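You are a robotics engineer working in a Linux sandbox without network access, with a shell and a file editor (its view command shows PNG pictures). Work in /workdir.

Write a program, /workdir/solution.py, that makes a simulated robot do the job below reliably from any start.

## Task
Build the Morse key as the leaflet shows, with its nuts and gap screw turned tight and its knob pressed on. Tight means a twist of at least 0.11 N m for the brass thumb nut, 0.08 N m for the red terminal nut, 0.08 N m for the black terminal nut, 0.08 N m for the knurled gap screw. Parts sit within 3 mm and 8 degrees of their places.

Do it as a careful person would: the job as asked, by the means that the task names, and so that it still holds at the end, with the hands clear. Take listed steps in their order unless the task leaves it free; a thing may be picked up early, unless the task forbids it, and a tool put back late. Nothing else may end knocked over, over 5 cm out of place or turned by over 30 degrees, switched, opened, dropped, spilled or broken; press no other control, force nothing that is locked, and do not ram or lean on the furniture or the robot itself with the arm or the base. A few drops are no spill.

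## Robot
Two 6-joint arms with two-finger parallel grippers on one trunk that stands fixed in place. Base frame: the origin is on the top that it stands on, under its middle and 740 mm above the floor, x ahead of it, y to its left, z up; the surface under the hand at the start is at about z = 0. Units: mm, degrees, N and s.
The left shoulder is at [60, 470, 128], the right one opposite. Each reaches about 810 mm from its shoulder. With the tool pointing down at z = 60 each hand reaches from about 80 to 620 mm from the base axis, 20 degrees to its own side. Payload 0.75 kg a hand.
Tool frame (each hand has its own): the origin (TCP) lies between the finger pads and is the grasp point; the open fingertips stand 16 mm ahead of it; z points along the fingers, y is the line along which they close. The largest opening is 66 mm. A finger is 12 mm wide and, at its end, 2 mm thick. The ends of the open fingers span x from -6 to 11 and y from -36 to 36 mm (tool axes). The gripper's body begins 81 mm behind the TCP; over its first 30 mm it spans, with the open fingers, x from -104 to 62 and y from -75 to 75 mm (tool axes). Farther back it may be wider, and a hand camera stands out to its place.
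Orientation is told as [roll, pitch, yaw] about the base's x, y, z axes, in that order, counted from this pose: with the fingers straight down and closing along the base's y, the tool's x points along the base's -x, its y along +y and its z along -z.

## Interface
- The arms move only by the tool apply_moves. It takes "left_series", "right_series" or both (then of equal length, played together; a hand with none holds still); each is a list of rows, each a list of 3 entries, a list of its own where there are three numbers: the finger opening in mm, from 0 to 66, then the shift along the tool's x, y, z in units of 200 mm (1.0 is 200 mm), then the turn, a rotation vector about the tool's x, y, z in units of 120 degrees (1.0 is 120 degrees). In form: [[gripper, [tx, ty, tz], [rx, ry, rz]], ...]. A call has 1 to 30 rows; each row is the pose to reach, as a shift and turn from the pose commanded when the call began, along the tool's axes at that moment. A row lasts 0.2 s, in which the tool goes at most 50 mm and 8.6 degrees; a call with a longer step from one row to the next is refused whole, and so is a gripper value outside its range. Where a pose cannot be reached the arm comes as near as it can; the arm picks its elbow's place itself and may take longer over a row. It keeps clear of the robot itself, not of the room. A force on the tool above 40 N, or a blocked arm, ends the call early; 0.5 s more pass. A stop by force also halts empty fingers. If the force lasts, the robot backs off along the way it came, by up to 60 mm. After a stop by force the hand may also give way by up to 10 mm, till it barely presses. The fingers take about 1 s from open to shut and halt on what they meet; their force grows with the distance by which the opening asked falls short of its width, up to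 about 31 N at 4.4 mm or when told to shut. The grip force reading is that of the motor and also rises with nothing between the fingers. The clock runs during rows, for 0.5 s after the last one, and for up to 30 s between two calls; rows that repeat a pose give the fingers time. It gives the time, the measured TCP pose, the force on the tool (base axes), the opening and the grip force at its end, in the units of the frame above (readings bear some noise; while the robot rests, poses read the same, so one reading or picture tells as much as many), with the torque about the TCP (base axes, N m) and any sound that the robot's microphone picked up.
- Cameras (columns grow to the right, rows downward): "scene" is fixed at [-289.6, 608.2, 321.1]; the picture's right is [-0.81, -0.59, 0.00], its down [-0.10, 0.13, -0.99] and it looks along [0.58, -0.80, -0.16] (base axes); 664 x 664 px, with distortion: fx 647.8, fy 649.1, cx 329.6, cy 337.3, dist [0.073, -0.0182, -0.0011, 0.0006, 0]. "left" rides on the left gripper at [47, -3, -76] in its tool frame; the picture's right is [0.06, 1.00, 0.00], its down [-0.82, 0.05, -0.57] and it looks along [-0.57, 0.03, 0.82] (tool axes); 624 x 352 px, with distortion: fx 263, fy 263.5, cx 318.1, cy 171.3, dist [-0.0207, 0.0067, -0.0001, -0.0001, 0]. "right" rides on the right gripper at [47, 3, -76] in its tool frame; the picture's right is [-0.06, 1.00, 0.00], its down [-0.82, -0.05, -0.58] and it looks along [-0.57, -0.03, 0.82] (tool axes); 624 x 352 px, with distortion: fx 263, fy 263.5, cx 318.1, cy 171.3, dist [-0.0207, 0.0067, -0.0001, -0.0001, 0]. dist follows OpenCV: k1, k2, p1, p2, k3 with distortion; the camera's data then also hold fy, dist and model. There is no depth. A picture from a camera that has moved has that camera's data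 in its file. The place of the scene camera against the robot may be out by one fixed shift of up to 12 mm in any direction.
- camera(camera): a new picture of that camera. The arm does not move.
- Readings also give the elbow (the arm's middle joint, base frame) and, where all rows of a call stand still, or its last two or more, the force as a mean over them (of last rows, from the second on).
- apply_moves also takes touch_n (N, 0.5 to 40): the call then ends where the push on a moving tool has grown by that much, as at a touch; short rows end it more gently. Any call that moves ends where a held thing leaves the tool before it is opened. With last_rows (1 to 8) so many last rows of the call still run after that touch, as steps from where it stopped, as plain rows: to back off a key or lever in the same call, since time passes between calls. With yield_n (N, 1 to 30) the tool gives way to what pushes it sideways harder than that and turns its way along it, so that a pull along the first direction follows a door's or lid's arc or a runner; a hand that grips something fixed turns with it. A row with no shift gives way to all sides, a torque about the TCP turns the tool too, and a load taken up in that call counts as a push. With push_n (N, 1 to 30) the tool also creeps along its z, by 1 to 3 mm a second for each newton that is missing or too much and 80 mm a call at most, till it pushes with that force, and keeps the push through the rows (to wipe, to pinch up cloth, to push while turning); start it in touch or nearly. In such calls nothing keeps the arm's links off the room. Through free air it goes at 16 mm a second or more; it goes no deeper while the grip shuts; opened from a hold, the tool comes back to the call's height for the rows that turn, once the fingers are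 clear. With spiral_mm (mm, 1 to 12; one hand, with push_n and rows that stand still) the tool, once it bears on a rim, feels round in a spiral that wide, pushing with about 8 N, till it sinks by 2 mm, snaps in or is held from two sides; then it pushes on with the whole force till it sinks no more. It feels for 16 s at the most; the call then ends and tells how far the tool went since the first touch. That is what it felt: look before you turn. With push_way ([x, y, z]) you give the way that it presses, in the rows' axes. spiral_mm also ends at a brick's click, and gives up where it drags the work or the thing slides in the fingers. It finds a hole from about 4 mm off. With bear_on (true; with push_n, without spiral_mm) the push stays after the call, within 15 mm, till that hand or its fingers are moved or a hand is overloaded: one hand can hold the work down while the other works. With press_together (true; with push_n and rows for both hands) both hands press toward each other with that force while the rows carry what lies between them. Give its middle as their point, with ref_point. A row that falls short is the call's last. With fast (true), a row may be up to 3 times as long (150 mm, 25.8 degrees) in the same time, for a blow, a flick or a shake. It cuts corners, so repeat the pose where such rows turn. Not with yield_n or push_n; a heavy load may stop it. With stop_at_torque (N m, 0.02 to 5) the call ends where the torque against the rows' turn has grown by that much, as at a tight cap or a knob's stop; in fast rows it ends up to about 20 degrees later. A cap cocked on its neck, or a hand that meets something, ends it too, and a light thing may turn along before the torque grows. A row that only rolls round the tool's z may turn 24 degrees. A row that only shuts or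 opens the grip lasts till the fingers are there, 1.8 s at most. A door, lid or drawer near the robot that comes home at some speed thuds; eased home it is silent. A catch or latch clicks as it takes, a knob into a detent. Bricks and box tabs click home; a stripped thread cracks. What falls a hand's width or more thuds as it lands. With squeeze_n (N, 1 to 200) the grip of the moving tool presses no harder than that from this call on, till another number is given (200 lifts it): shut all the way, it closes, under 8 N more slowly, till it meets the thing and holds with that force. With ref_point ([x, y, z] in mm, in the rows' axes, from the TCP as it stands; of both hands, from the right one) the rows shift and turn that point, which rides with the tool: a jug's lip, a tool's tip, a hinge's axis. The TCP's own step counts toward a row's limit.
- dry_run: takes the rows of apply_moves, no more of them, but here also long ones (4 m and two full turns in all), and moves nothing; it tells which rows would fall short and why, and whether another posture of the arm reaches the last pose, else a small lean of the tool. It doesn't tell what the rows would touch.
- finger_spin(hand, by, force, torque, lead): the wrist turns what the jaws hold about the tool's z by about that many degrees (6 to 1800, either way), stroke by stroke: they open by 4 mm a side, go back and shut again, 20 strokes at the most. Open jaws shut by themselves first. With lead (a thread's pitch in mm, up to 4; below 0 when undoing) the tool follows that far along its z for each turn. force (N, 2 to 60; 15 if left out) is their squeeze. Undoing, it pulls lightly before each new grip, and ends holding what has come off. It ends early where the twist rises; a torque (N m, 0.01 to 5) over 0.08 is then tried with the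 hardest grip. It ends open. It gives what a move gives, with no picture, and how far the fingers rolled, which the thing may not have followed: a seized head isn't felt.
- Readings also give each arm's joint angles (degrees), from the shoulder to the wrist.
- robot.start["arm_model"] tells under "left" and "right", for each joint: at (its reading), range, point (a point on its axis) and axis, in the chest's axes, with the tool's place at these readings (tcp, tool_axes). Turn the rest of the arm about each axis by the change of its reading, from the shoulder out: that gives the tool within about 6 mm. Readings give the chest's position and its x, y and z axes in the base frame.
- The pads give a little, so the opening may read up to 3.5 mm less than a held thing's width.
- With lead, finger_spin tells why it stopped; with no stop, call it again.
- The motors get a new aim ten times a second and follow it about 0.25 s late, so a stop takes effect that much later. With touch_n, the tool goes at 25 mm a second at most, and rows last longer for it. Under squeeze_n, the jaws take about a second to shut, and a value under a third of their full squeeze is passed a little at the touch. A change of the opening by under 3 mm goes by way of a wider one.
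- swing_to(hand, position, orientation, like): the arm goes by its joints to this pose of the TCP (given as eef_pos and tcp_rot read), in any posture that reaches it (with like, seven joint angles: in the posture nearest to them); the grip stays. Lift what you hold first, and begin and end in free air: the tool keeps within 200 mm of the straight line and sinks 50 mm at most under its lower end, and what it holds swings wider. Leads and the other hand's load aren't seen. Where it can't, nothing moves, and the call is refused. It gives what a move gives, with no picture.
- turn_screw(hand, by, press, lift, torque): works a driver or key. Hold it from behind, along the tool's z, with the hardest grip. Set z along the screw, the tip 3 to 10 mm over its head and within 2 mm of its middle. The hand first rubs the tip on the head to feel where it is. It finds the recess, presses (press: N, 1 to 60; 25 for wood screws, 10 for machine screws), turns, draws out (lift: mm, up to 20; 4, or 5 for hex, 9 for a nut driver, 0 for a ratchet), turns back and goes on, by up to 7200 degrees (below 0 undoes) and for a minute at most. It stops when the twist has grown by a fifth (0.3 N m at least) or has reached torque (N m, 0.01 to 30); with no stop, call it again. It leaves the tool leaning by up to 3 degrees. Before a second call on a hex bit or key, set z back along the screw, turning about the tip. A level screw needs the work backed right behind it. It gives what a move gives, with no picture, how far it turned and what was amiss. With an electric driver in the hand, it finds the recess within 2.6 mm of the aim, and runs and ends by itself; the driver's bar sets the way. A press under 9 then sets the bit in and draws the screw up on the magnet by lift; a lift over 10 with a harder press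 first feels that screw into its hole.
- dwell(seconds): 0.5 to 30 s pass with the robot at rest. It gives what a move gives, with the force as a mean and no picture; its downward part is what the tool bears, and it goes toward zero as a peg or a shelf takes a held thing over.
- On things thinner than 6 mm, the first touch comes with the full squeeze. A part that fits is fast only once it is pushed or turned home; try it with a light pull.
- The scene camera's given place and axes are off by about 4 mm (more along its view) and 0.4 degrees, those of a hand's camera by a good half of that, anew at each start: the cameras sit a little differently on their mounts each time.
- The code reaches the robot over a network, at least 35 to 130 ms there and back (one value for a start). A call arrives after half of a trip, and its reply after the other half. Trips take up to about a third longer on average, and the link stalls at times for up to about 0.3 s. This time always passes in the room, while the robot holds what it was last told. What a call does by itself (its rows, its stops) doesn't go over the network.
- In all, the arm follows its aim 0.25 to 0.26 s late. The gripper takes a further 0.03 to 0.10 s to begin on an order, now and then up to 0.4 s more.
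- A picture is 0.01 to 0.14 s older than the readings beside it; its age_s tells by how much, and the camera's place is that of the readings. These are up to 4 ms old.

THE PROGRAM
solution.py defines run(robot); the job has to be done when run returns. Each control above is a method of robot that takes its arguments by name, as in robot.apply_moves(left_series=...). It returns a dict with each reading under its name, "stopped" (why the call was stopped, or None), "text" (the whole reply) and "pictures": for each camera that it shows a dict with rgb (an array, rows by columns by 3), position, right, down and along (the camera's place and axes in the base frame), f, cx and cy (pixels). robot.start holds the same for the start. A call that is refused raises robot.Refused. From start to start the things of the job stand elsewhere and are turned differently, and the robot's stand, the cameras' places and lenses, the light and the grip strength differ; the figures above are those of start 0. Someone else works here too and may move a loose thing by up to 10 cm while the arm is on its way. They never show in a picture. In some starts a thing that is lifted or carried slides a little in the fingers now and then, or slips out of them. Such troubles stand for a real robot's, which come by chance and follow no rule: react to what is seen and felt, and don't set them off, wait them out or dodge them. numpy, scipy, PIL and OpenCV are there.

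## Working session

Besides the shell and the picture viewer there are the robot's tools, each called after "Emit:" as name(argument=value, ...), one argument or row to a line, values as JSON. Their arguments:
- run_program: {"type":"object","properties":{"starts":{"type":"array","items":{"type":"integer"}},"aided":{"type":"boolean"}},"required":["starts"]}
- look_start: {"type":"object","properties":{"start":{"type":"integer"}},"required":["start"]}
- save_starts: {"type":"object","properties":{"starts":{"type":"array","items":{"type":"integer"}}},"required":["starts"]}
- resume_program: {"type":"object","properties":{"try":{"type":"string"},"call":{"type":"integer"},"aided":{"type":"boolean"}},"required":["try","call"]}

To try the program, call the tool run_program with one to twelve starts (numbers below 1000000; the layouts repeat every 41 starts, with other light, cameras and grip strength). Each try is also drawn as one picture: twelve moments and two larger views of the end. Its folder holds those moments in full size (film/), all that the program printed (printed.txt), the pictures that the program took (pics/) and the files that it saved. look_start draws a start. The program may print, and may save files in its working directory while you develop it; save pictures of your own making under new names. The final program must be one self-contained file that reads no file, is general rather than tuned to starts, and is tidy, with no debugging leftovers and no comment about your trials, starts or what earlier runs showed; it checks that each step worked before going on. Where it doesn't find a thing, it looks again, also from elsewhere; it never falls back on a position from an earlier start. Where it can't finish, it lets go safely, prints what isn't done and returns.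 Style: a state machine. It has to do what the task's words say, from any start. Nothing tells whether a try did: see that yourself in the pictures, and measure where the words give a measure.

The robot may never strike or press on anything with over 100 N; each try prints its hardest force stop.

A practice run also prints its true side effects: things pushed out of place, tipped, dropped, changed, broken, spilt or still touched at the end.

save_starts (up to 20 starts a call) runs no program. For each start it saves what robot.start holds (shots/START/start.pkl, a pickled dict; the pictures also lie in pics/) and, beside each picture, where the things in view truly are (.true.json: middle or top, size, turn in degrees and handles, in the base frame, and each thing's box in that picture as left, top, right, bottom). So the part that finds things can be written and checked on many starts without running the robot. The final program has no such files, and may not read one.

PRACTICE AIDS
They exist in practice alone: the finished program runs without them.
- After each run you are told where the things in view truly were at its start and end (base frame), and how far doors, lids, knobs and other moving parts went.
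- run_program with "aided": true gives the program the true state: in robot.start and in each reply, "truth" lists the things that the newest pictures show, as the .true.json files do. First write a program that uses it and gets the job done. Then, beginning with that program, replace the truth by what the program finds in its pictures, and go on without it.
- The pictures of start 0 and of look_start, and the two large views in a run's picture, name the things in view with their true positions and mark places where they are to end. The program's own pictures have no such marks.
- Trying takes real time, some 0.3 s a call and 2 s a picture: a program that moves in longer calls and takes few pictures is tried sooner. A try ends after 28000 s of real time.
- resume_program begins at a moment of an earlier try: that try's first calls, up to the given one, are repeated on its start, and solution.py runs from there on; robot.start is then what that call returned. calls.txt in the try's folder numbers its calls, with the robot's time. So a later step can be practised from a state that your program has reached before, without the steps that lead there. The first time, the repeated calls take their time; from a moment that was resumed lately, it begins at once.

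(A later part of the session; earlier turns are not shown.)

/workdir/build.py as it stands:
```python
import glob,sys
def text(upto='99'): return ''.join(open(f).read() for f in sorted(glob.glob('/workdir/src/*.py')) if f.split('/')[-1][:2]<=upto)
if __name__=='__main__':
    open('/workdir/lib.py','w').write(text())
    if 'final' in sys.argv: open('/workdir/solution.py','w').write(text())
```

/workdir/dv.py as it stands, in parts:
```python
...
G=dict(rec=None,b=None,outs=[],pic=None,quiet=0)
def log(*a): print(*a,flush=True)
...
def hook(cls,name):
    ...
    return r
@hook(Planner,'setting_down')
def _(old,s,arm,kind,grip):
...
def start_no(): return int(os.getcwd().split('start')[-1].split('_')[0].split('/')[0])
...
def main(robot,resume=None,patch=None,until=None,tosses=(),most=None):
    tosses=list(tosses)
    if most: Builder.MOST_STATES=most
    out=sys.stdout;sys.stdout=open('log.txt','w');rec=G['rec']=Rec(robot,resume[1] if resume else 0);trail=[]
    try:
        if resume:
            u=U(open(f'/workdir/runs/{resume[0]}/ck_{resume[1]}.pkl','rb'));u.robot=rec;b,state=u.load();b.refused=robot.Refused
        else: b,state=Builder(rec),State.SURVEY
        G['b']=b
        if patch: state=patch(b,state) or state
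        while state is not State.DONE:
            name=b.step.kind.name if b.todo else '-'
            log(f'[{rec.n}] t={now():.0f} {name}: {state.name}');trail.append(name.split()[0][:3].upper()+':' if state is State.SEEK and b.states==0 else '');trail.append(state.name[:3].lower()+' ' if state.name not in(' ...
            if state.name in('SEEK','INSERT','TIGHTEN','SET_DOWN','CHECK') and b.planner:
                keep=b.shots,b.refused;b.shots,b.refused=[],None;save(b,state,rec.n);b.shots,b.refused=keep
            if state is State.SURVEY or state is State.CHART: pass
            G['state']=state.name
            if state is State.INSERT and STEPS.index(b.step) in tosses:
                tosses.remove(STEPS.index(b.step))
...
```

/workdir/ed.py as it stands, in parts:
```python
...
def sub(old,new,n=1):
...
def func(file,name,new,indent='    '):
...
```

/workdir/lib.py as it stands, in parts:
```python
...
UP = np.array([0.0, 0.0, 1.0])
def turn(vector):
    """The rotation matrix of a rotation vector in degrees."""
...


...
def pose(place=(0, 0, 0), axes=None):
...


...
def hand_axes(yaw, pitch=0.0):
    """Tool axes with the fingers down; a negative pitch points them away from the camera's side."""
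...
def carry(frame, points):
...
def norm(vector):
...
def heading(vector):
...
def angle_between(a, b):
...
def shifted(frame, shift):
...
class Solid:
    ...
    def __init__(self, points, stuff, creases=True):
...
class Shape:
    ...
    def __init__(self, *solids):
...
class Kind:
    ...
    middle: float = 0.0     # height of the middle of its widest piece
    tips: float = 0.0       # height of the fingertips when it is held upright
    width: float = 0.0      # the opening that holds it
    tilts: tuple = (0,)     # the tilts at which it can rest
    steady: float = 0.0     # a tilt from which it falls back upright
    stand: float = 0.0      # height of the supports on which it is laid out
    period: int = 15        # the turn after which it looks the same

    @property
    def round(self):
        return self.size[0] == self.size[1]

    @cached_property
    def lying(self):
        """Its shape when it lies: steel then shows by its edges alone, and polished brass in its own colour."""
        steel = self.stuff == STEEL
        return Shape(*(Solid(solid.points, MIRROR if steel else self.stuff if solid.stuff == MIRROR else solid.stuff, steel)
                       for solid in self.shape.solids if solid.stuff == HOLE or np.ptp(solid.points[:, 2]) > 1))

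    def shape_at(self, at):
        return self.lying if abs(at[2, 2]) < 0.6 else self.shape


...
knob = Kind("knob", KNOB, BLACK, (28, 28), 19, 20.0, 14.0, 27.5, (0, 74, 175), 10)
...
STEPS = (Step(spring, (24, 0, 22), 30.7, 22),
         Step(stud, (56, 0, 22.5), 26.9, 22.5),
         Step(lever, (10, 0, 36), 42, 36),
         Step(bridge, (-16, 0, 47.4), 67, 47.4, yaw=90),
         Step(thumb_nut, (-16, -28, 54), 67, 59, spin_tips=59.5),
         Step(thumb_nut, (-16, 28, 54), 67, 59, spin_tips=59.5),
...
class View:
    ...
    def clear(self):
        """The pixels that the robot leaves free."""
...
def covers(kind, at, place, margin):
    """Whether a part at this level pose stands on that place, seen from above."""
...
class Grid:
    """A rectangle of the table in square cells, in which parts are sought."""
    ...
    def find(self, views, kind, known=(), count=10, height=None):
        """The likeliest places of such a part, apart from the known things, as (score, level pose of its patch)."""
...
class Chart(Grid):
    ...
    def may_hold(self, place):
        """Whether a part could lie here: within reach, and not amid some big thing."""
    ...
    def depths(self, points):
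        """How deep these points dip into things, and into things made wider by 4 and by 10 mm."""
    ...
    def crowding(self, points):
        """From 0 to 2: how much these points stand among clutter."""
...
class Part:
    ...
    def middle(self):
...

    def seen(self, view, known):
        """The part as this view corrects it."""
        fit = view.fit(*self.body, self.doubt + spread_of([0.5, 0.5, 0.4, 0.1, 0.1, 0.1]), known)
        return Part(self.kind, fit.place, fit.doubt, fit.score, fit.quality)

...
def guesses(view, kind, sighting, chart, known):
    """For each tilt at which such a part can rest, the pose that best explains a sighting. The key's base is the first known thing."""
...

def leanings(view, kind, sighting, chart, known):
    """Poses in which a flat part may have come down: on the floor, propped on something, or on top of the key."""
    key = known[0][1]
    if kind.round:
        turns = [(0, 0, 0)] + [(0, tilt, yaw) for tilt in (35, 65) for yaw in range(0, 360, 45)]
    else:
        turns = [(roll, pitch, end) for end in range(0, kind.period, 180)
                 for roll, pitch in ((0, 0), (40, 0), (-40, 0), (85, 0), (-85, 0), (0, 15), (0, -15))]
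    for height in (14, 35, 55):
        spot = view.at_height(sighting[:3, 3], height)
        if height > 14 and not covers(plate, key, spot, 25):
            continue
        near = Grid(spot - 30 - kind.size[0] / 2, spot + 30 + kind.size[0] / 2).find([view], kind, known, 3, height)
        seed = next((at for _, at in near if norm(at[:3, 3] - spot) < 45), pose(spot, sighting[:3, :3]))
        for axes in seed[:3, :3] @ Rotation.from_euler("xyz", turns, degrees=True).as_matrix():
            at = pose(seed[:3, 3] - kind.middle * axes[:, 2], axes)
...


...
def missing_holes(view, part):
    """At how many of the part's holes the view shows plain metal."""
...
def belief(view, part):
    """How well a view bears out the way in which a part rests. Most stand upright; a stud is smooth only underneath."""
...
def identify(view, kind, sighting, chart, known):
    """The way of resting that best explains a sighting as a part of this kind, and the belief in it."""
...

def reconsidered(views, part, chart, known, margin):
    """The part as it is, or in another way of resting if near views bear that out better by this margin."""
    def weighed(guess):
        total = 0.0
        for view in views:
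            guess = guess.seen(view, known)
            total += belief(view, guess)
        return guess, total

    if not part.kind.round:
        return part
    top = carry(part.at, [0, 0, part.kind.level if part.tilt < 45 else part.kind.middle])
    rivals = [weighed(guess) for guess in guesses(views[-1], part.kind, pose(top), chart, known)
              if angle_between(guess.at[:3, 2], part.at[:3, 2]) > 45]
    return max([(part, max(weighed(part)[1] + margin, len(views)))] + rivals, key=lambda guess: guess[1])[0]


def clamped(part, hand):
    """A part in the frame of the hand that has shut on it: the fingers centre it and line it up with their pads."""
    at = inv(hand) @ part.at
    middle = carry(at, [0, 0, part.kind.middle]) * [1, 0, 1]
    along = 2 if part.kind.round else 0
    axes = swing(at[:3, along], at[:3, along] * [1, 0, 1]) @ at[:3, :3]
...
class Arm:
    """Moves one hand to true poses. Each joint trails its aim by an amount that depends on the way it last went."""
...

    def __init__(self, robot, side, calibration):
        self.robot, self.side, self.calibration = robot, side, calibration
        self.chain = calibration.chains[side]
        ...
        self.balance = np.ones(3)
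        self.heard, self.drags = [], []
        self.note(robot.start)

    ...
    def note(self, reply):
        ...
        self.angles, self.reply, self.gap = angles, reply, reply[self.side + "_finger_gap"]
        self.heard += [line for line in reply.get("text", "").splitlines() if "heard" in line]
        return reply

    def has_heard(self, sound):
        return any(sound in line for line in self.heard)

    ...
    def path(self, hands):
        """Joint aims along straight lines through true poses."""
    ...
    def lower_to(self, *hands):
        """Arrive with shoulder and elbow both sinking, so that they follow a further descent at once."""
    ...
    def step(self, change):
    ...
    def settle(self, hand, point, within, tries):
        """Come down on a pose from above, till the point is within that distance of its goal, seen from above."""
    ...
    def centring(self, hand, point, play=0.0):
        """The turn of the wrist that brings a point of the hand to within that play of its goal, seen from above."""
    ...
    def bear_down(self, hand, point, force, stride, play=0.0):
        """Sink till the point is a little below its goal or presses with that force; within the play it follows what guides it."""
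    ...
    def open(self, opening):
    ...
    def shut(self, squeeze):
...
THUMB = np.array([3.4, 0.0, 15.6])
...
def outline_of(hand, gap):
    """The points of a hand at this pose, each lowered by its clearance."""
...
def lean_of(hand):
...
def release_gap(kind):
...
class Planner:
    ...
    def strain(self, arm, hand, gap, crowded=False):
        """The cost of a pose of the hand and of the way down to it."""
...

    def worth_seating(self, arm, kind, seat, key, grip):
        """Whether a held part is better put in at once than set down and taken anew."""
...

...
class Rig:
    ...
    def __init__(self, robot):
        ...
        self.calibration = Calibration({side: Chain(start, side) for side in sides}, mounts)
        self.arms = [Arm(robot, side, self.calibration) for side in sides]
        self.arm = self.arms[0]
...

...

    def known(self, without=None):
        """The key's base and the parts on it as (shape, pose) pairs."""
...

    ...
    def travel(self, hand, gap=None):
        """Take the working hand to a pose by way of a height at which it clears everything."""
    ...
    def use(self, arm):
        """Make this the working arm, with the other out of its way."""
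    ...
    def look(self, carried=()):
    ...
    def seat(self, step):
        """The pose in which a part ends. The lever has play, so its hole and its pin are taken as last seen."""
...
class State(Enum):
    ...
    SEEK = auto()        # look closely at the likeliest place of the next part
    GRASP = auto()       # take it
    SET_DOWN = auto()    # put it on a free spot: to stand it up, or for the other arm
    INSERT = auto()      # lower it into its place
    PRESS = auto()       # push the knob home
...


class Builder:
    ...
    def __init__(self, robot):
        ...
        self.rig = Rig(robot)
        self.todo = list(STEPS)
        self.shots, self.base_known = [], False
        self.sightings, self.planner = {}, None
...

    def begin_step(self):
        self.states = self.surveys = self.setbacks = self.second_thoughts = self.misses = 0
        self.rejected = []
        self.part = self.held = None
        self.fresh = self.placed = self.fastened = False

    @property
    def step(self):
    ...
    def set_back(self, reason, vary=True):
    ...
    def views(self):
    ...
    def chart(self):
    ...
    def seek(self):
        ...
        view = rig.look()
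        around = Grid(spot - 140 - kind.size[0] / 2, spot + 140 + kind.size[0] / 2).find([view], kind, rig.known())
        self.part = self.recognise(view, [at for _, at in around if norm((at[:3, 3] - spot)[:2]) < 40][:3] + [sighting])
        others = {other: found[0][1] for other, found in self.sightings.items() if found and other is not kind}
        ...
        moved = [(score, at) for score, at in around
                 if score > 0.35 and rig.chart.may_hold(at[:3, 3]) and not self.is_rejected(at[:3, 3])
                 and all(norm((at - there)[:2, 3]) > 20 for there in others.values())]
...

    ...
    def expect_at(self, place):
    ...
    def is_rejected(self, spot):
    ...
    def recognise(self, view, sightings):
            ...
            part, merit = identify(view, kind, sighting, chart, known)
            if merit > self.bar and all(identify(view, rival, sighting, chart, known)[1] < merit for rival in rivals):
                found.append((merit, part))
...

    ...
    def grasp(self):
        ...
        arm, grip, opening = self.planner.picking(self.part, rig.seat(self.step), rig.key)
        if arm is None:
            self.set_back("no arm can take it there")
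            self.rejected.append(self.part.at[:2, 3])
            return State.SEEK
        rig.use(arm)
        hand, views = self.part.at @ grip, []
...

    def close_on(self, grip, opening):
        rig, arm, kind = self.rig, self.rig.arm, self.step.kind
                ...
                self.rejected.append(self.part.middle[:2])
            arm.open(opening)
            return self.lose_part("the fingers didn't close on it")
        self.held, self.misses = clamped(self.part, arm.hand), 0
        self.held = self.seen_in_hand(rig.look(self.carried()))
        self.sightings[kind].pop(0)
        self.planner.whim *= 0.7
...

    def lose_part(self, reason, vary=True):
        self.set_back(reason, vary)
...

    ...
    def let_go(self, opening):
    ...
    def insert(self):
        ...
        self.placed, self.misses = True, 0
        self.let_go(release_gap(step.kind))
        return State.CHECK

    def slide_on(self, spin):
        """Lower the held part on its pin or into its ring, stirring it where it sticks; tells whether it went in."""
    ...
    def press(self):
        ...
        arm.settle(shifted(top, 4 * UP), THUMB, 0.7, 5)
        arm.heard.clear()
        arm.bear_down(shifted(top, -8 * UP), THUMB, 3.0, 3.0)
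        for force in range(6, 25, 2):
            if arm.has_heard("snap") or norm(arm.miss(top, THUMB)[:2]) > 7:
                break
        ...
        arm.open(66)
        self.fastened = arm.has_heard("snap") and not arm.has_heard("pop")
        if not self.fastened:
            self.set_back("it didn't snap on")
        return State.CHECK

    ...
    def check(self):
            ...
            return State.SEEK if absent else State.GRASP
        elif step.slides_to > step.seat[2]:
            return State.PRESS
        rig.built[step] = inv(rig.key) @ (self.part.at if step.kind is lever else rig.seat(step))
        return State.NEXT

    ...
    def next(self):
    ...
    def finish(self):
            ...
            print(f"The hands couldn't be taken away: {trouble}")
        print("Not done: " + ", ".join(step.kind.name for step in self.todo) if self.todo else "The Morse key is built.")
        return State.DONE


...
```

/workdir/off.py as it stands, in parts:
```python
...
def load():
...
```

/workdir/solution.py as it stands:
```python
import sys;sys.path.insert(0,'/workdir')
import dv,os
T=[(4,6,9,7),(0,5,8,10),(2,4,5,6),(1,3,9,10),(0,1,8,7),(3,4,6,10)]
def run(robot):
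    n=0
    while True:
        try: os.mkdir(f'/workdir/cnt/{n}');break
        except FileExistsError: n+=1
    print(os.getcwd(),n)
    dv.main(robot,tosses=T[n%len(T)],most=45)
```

```bash
cd /workdir; export OMP_NUM_THREADS=1 OPENBLAS_NUM_THREADS=1; cat > e.py <<'EOF'
from ed import *
func('38','reconsidered','''
def reconsidered(views, part, chart, known, margin):
    """The part as it is, or in another way of resting if near views bear that out better by this margin."""
    def weighed(guess):
        total = 0.0
        for view in views:
            guess = guess.seen(view, known)
            total += belief(view, guess)
        return guess, total

    kind, near = part.kind, views[-1]
    if not kind.stand:
        top = carry(part.at, [0, 0, kind.level if part.tilt < 45 else kind.middle])
        rivals = [guess for guess in guesses(near, kind, pose(top), chart, known) if angle_between(guess.at[:3, 2], part.at[:3, 2]) > 45]
    elif part.quality < 0.3 or missing_holes(near, part):
        rivals = [identify(near, kind, at, chart, known)[0] for _, at in sightings_around(near, kind, part.middle, 45, known)[:2]]
        rivals = [guess for guess in rivals if norm(guess.middle - part.middle) > 5 or abs(guess.tilt - part.tilt) > 12]
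        margin *= 3
    else:
        return part
    return max([(part, max(weighed(part)[1] + margin, len(views)))] + list(map(weighed, rivals)), key=lambda guess: guess[1])[0]
''',indent='')
sub('''def leanings(view, kind, sighting, chart, known):''','''def sightings_around(view, kind, spot, reach, known, height=None):
    """The likeliest places of such a part within this reach of a spot, as (score, level pose)."""
    side = reach + kind.size[0] / 2 + 20
    found = Grid(spot - side, spot + side).find([view], kind, known, height=height)
    return [(score, at) for score, at in found if norm((at[:3, 3] - spot)[:2]) < reach]


def leanings(view, kind, sighting, chart, known):''')
sub('''        near = Grid(spot - 30 - kind.size[0] / 2, spot + 30 + kind.size[0] / 2).find([view], kind, known, 3, height)
        seed = next((at for _, at in near if norm(at[:3, 3] - spot) < 45), pose(spot, sighting[:3, :3]))
''','''        seed = next((at for _, at in sightings_around(view, kind, spot, 45, known, height)), pose(spot, sighting[:3, :3]))
''')
sub('''        around = Grid(spot - 140 - kind.size[0] / 2, spot + 140 + kind.size[0] / 2).find([view], kind, rig.known())
''','''        around = [(score, at) for score, at in sightings_around(view, kind, spot, 150, rig.known()) if not self.is_rejected(at[:3, 3])]
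''')
sub('''                 if score > 0.35 and rig.chart.may_hold(at[:3, 3]) and not self.is_rejected(at[:3, 3])''','''                 if score > 0.35 and rig.chart.may_hold(at[:3, 3]) and norm(at[:3, 3] - spot) > 15''')
sub('''            if merit > self.bar and all(identify''','''            if merit > self.bar + 0.15 * kind.size[0] * bool(kind.stand) and all(identify''')
# sounds
sub('''    def __init__(self, robot, side, calibration):
        self.robot, self.side, self.calibration = robot, side, calibration''','''    def __init__(self, robot, side, calibration, sounds):
        self.robot, self.side, self.calibration, self.sounds = robot, side, calibration, sounds''')
sub('''        self.heard, self.drags = [], []''','''        self.drags = []''')
sub('''        self.heard += [line for line in reply.get("text", "").splitlines() if "heard" in line]''','''        self.sounds += [line for line in reply.get("text", "").splitlines() if "heard" in line]''')
func('45','has_heard','')
sub('''        self.arms = [Arm(robot, side, self.calibration) for side in sides]''','''        self.sounds = []
        self.arms = [Arm(robot, side, self.calibration, self.sounds) for side in sides]''')
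sub('''    def known(self, without=None):''','''    @property
    def snapped(self):
        """Whether a snap was heard, and no pop after it."""
        return "snap" in "".join(self.sounds).rpartition("pop")[2]

    def known(self, without=None):''')
sub('''        arm.heard.clear()
''','')
sub('''            if arm.has_heard("snap") or norm''','''            if rig.snapped or norm''')
sub('''        self.fastened = arm.has_heard("snap") and not arm.has_heard("pop")
        if not self.fastened:
            self.set_back("it didn't snap on")
''','''        self.fastened = rig.snapped
        if not self.fastened:
            self.set_back("it wasn't heard to snap on")
            self.misses += 1
''')
sub('''        elif step.slides_to > step.seat[2]:
            return State.PRESS
''','''        elif step.kind is knob and self.misses < 4:
            return State.PRESS
        elif step.kind is knob:
            self.unsure.append(knob.name)
''')
sub('''        self.let_go(release_gap(step.kind))
        return State.CHECK
''','''        self.let_go(release_gap(step.kind))
        self.fastened = step.kind is knob and rig.snapped
        return State.CHECK
''')
sub('''        self.rejected = []
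        self.part = self.held = None
''','''        self.rejected = []
        self.rig.sounds.clear()
        self.part = self.held = None
''')
sub('''        self.todo = list(STEPS)
''','''        self.todo, self.unsure = list(STEPS), []
''')
sub('''        print("Not done: " + ", ".join(step.kind.name for step in self.todo) if self.todo else "The Morse key is built.")''',
'''        undone = self.unsure + [step.kind.name for step in self.todo]
        print("Not done: " + ", ".join(undone) if undone else "The Morse key is built.")''')
# drag
sub('''    GRASP = auto()       # take it
''','''    GRASP = auto()       # take it
    DRAG = auto()        # draw it into the open if the fingers can't get at it
''')
sub('''        if arm is None:
            self.set_back("no arm can take it there")
            self.rejected.append(self.part.at[:2, 3])
            return State.SEEK
''','''        if arm is None or self.fumbles >= 2 or rig.chart.depths(outline_of(self.part.at @ grip, opening))[0] > 6 + 4 * self.drags:
            return State.DRAG
''')
sub('''            arm.open(opening)
            return self.lose_part("the fingers didn't close on it")
        self.held, self.misses = clamped(self.part, arm.hand), 0
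''','''            arm.open(opening)
            self.fumbles += 1
            return self.lose_part("the fingers didn't close on it")
        self.held, self.misses, self.fumbles = clamped(self.part, arm.hand), 0, 0
''')
sub('''    def lose_part(self, reason, vary=True):''','''    def drag(self):
        rig = self.rig
        arm, hand, way = self.planner.dragging(self.part)
        self.fumbles, self.drags = 0, self.drags + 1
        if arm is None:
            self.set_back("no arm can get at it there")
            self.rejected.append(self.part.middle[:2])
            return State.SEEK
        rig.use(arm)
        rig.travel(shifted(hand, 40 * UP), 66)
        seen = self.part.seen(rig.look(), rig.known())
        if seen.score < min(0, self.bar):
            return self.lose_part("it is gone", vary=False)
        hand = shifted(hand, seen.middle - self.part.middle)
        arm.shut(self.SQUEEZE)
        arm.lower_to(shifted(hand, 18 * UP))
        arm.settle(shifted(hand, 5 * UP), THUMB, 1.0, 5)
        for share in np.linspace(0, 1, 6):
            goal = shifted(hand, share * way + UP * (seen.middle[2] - seen.top))
            arm.step(arm.centring(goal, THUMB))
            arm.bear_down(goal, THUMB, 3.0, 2.0)
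        self.let_go(0)
        self.expect_at(seen.middle + way)
        return State.SEEK

    def lose_part(self, reason, vary=True):''')
sub('''        self.states = self.surveys = self.setbacks = self.second_thoughts = self.misses = 0
''','''        self.states = self.surveys = self.setbacks = self.second_thoughts = self.misses = self.fumbles = self.drags = 0
''')
sub('''    def seen(self, view, known):''','''    @property
    def top(self):
        """The height of its upper side over its middle, roughly."""
        points = carry(self.at, self.kind.shape.solids[0].points if self.kind.stand else self.kind.shape.points)
        return points[:, 2].max() if self.tilt > 55 or not self.kind.stand else self.middle[2] + self.kind.middle / self.at[2, 2]

    def seen(self, view, known):''')
sub('''    def worth_seating(self''','''    def dragging(self, part):
        """The arm, the pose of its shut fingers on a part, and the way along which they best draw it into the open."""
        points, spot = carry(part.at, part.kind.shape.points), np.append(part.middle[:2], part.top)

        def hindrance(way):
            cost = sum(self.chart.depths(points + share * way + UP) @ [1, 0.3, 0.3] for share in (0.25, 0.5, 0.75, 1))
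            return cost + 10 * self.chart.crowding(points + 1.5 * way) + self.whim * self.chance.random()

        way = min((35 * turn([0, 0, yaw])[:, 0] for yaw in range(0, 360, 20)), key=hindrance)
        hands = [pose(spot - axes @ THUMB, axes) for yaw in range(0, 360, 30) for axes in (hand_axes(yaw), hand_axes(yaw, -20))]
        cost, arm, hand = min(((self.strain(arm, hand, 0) + self.strain(arm, shifted(hand, way), 0), arm, hand)
                               for arm in self.arms for hand in hands), key=lambda plan: plan[0])
        return (arm, hand, way) if cost < 60 else (None, None, None)

    def worth_seating(self''')
sub('''@hook(Planner,'setting_down')''','''@hook(Planner,'dragging')
def _(old,s,part):
    arm,h,way=r=old(s,part)
    if arm: log(f'  DRAG {arm.side} yaw {heading(-h[:3,0]):.0f} lean {lean_of(h):.0f} way',way,'top',carry(h,THUMB));G.setdefault('sb',[]).append(f'{G["rec"].n}:DRAG')
    return r
@hook(Planner,'setting_down')''')
sub('''b,state=u.load();b.refused=robot.Refused
''','''b,state=u.load();b.refused=robot.Refused
            for k,v in dict(fumbles=0,drags=0,unsure=[]).items(): b.__dict__.setdefault(k,v)
            b.rig.sounds=[]
            for a in b.rig.arms: a.sounds=b.rig.sounds
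''')
EOF
python3 e.py; python3 build.py; python3 -c "import lib"; ls runs/031_start141/ck_* | tr '\n' ' '; ls runs/031_start149/ck_* | tr '\n' ' '; echo; cat runs/031_start141/sum.txt | cut -c1-700;  cat runs/031_start149/sum.txt | cut -c1-700; cat runs/031_start137/sum.txt | cut -c1-900
```

```text
runs/031_start141/ck_108.pkl runs/031_start141/ck_123.pkl runs/031_start141/ck_142.pkl runs/031_start141/ck_143.pkl runs/031_start141/ck_157.pkl runs/031_start141/ck_177.pkl runs/031_start141/ck_178.pkl runs/031_start141/ck_197.pkl runs/031_start141/ck_209.pkl runs/031_start141/ck_214.pkl runs/031_start141/ck_229.pkl runs/031_start141/ck_235.pkl runs/031_start141/ck_238.pkl runs/031_start141/ck_257.pkl runs/031_start141/ck_290.pkl runs/031_start141/ck_306.pkl runs/031_start141/ck_339.pkl runs/031_start141/ck_354.pkl runs/031_start141/ck_387.pkl runs/031_start141/ck_390.pkl runs/031_start141/ck_409.pkl runs/031_start141/ck_427.pkl runs/031_start141/ck_429.pkl runs/031_start141/ck_44.pkl runs/031_start141/ck_461.pkl runs/031_start141/ck_480.pkl runs/031_start141/ck_482.pkl runs/031_start141/ck_485.pkl runs/031_start141/ck_58.pkl runs/031_start141/ck_75.pkl runs/031_start141/ck_76.pkl runs/031_start141/ck_82.pkl runs/031_start141/ck_84.pkl runs/031_start141/ck_98.pkl runs/031_start149/ck_109.pkl runs/031_start149/ck_127.pkl runs/031_start149/ck_132.pkl runs/031_start149/ck_135.pkl runs/031_start149/ck_150.pkl runs/031_start149/ck_167.pkl runs/031_start149/ck_168.pkl runs/031_start149/ck_184.pkl runs/031_start149/ck_204.pkl runs/031_start149/ck_205.pkl runs/031_start149/ck_223.pkl runs/031_start149/ck_228.pkl runs/031_start149/ck_246.pkl runs/031_start149/ck_251.pkl runs/031_start149/ck_268.pkl runs/031_start149/ck_274.pkl runs/031_start149/ck_276.pkl runs/031_start149/ck_279.pkl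 runs/031_start149/ck_282.pkl runs/031_start149/ck_315.pkl runs/031_start149/ck_318.pkl runs/031_start149/ck_320.pkl runs/031_start149/ck_323.pkl runs/031_start149/ck_325.pkl runs/031_start149/ck_355.pkl runs/031_start149/ck_373.pkl runs/031_start149/ck_375.pkl runs/031_start149/ck_408.pkl runs/031_start149/ck_422.pkl runs/031_start149/ck_424.pkl runs/031_start149/ck_427.pkl runs/031_start149/ck_44.pkl runs/031_start149/ck_460.pkl runs/031_start149/ck_462.pkl runs/031_start149/ck_465.pkl runs/031_start149/ck_467.pkl runs/031_start149/ck_469.pkl runs/031_start149/ck_472.pkl runs/031_start149/ck_475.pkl runs/031_start149/ck_60.pkl runs/031_start149/ck_81.pkl runs/031_start149/ck_82.pkl runs/031_start149/ck_99.pkl 
sur cal cha ok CON:see gra see see gra set ok LEV:ok BRI:see gra rec see gra ins rec see gra ins rec see see gra see see sur cha see gra see see sur cha see gra see see sur cha see see gra see see gra see see see sur cha see gra see see see see  t=729 cpu=84 left 8
  81:it is gone | 84:not at the place where it was seen | 193:a move ended early (stopped in row 8 (left han | 194:it has left the fingers | 211:TOSS | 212:it has left the fingers | 231:a move ended early (stopped in row 6 (left han | 232:it has left the fingers | 238:not at the place where it was seen | 256:the fingers didn't close on it | 260:not at the place where it was seen | 305:the fingers didn't close on it | 309:not at the place where it was seen | 353:the fingers didn't close on it | 357:not at the place where it was seen | 390:not at the place where it was seen | 408:the fingers didn't close on it | 426:the fingers didn't close on it | 429:not at the place where it was seen | 431:
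sur cal cha ok CON:see gra set see gra ins rec see ok LEV:ok BRI:see gra ins rec see gra rec see gra see gra see gra see see see see sur cha see see see see see sur cha see gra see see sur cha see gra see see see sur cha see see see see see see see gra  t=752 cpu=90 left 8
  129:TOSS | 130:it has left the fingers | 135:not at the place where it was seen | 225:TOSS | 226:it has left the fingers | 244:a move ended early (out of reach) | 250:it is gone | 267:the fingers didn't close on it | 273:it is gone | 276:not at the place where it was seen | 279:not at the place where it was seen | 282:not at the place where it was seen | 285:not at the place where it was seen | 318:not at the place where it was seen | 320:not at the place where it was seen | 323:not at the place where it was seen | 325:not at the place where it was seen | 372:the fingers didn't close on it | 375:not at the place where it was seen | 378:not at the place where it was seen | 421:the fingers d
sur cal cha see gra ins rec see ok CON:see gra set see gra ins rec see gra see gra gra see gra gra see gra see gra gra see see gra gra see see gra gra gra see see see gra see see ok LEV:see gra rec ok BRI:see gra ins rec see see see sur cha see see see see see see sur cha see see see see see sur cha see see see see see see see see see see sur cha see see see see see see see see see see  t=979 cpu=117 left 8
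  59:TOSS | 60:it has left the fingers | 64:not at the place where it was seen | 142:TOSS | 143:it has left the fingers | 159:the fingers didn't close on it | 176:the fingers didn't close on it | 199:the fingers didn't close on it | 213:the fingers didn't close on it | 237:the fingers didn't close on it | 257:the fingers didn't close on it | 285:the fingers didn't close on it | 302:the fingers didn't close on it | 306:not at the place where it was seen | 355:a move ended early (stopped in row 7 (right ha | 356:it has left the fingers | 412:a move ended early (stopped in row 12 (left ha | 413:it has left the fingers | 419:not at the place where it was seen | 422:not at the place where it was seen | 425:not at the place where it was seen | 458:not at the place where it was seen | 461:not at the place where it was seen | 463:not at the place where it was seen | 466:not at the place where it
```

```bash
cd /workdir; export OMP_NUM_THREADS=1 OPENBLAS_NUM_THREADS=1; cat > e.py <<'EOF'
from ed import *
sub('''        if arm is None or self.fumbles >= 2 or rig.chart.depths(outline_of(self.part.at @ grip, opening))[0] > 6 + 4 * self.drags:
            return State.DRAG
''','''        if arm is None or self.is_cornered(grip, opening):
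            return State.DRAG
''')
sub('''    def close_on(self, grip, opening):''','''    def is_cornered(self, grip, opening):
        """Whether the part is loose, and the key is in the fingers' way or they keep missing it."""
        rig, middle = self.rig, self.part.middle
        dip = rig.chart.depths(outline_of(self.part.at @ grip, opening))[0] * covers(plate, rig.key, middle, 45)
        return norm((middle - rig.seat(self.step)[:3, 3])[:2]) > 8 and (self.fumbles >= 2 or dip > 6 + 4 * self.drags)

    def close_on(self, grip, opening):''')
EOF
python3 e.py; python3 build.py; ls runs/031_start137/ck_4[0-2]* runs/031_start136/ck_9[34]*; ls -d runs/* | tail -12; cat > solution.py <<'EOF'
import sys;sys.path.insert(0,'/workdir')
import dv,os
R={141:238,149:228,137:416,136:939}
def run(robot):
    n=dv.start_no();left=[]
    def until(b,state):
        left.append(len(b.todo));return left[-1]<left[0]
    dv.main(robot,resume=(f'031_start{n}',R[n]),until=until,most=60)
EOF
```

```text
runs/031_start136/ck_934.pkl
runs/031_start136/ck_939.pkl
runs/031_start136/ck_941.pkl
runs/031_start136/ck_946.pkl
runs/031_start137/ck_410.pkl
runs/031_start137/ck_416.pkl
runs/031_start137/ck_419.pkl
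runs/031_start137/ck_422.pkl
runs/030_start119
runs/030_start83
runs/030_start84
runs/030_start92
runs/030_start95
runs/030_start98
runs/031_start124
runs/031_start125
runs/031_start136
runs/031_start137
runs/031_start141
runs/031_start149
```

Emit:
resume_program(
  try="031_start141",
  call=238,
  aided=true,
)

```text
start 141: the program ran to its end; ended at 449 s after 66 calls; force stops 0; side effects: none; picture: runs/032_start141/film.png
truly, at the start (base frame, mm): contact stud middle [512.0, 155.0, 16.0], turned 142.0 degrees; coil spring middle [418.0, -134.0, 16.0], turned 161.0 degrees; key lever middle [484.0, -64.0, 32.0], turned -90.0 degrees; bearing bridge middle [419.0, 126.0, 22.0], turned -90.0 degrees; finger disc middle [444.0, -239.0, 21.0], turned -90.0 degrees; brass thumb nut middle [259.0, 97.0, 16.0], turned 165.0 degrees; brass thumb nut middle [492.0, 112.0, 16.0], turned 171.0 degrees; knurled gap screw middle [266.0, -175.0, 25.0], turned 23.0 degrees; key knob middle [407.0, -433.0, 12.0], turned 0.0 degrees; red terminal nut middle [193.0, -224.0, 8.0], turned 80.0 degrees; black terminal nut middle [345.0, -326.0, 18.0], turned 35.0 degrees; key base middle [349.0, -60.0, 43.0], turned -90.0 degrees; green work board middle [374.0, -64.0, 14.0], turned -90.0 degrees; morse key leaflet middle [661.0, -2.0, 133.0], turned -89.0 degrees; green t-shirt middle [329.0, -518.0, 42.0]; orange t-shirt middle [278.0, 398.0, 51.0]
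truly, at the end (base frame, mm): contact stud middle [349.0, -116.0, 38.0], turned -5.0 degrees; coil spring middle [349.0, -84.0, 38.0], turned -112.0 degrees; key lever middle [349.0, -69.0, 58.0], turned -90.0 degrees; bearing bridge middle [350.0, -44.0, 60.0], turned -180.0 degrees; finger disc middle [444.0, -239.0, 21.0], turned -90.0 degrees; brass thumb nut middle [259.0, 97.0, 16.0], turned 165.0 degrees; brass thumb nut middle [492.0, 112.0, 16.0], turned 171.0 degrees; knurled gap screw middle [266.0, -175.0, 25.0], turned 23.0 degrees; key knob middle [407.0, -433.0, 12.0], turned 0.0 degrees; red terminal nut middle [193.0, -224.0, 8.0], turned 80.0 degrees; black terminal nut middle [345.0, -326.0, 18.0], turned 35.0 degrees; key base middle [349.0, -60.0, 43.0], turned -90.0 degrees; green work board middle [374.0, -64.0, 14.0], turned -90.0 degrees; green t-shirt middle [329.0, -518.0, 42.0]; morse key leaflet middle [661.0, -2.0, 133.0], turned -89.0 degrees; orange t-shirt middle [278.0, 398.0, 51.0]
left 7
```

Emit:
resume_program(
  try="031_start149",
  call=228,
  aided=true,
)

```text
start 149: the program ran to its end; ended at 377 s after 37 calls; force stops 0; side effects: none; picture: runs/033_start149/film.png
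truly, at the start (base frame, mm): contact stud middle [367.0, 106.0, 16.0], turned 77.0 degrees; coil spring middle [338.0, 157.0, 16.0], turned -164.0 degrees; key lever middle [484.0, -64.0, 32.0], turned -90.0 degrees; bearing bridge middle [419.0, 126.0, 22.0], turned -90.0 degrees; finger disc middle [444.0, -239.0, 21.0], turned -90.0 degrees; brass thumb nut middle [244.0, 183.0, 16.0], turned -139.0 degrees; brass thumb nut middle [171.0, 113.0, 7.0], turned -108.0 degrees; knurled gap screw middle [183.0, 20.0, 16.0], turned -43.0 degrees; key knob middle [169.0, -333.0, 13.0], turned 1.0 degrees; red terminal nut middle [234.0, -9.0, 18.0], turned -148.0 degrees; black terminal nut middle [525.0, -251.0, 18.0], turned -158.0 degrees; key base middle [349.0, -60.0, 43.0], turned -90.0 degrees; green work board middle [374.0, -64.0, 14.0], turned -90.0 degrees; green t-shirt middle [328.0, -518.0, 42.0]; morse key leaflet middle [652.0, -31.0, 133.0], turned -90.0 degrees; orange t-shirt middle [278.0, 398.0, 51.0]
truly, at the end (base frame, mm): contact stud middle [349.0, -116.0, 38.0], turned 131.0 degrees; coil spring middle [349.0, -84.0, 38.0], turned 155.0 degrees; key lever middle [349.0, -69.0, 58.0], turned -90.0 degrees; bearing bridge middle [349.0, -44.0, 60.0], turned -180.0 degrees; finger disc middle [444.0, -239.0, 21.0], turned -90.0 degrees; brass thumb nut middle [244.0, 183.0, 16.0], turned -139.0 degrees; brass thumb nut middle [171.0, 113.0, 7.0], turned -108.0 degrees; knurled gap screw middle [183.0, 20.0, 16.0], turned -43.0 degrees; key knob middle [169.0, -333.0, 13.0], turned 1.0 degrees; red terminal nut middle [234.0, -9.0, 18.0], turned -148.0 degrees; black terminal nut middle [525.0, -251.0, 18.0], turned -158.0 degrees;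 key base middle [349.0, -60.0, 43.0], turned -90.0 degrees; green work board middle [374.0, -64.0, 14.0], turned -90.0 degrees; green t-shirt middle [328.0, -518.0, 42.0]; morse key leaflet middle [652.0, -31.0, 133.0], turned -90.0 degrees; orange t-shirt middle [278.0, 398.0, 51.0]
left 7
```

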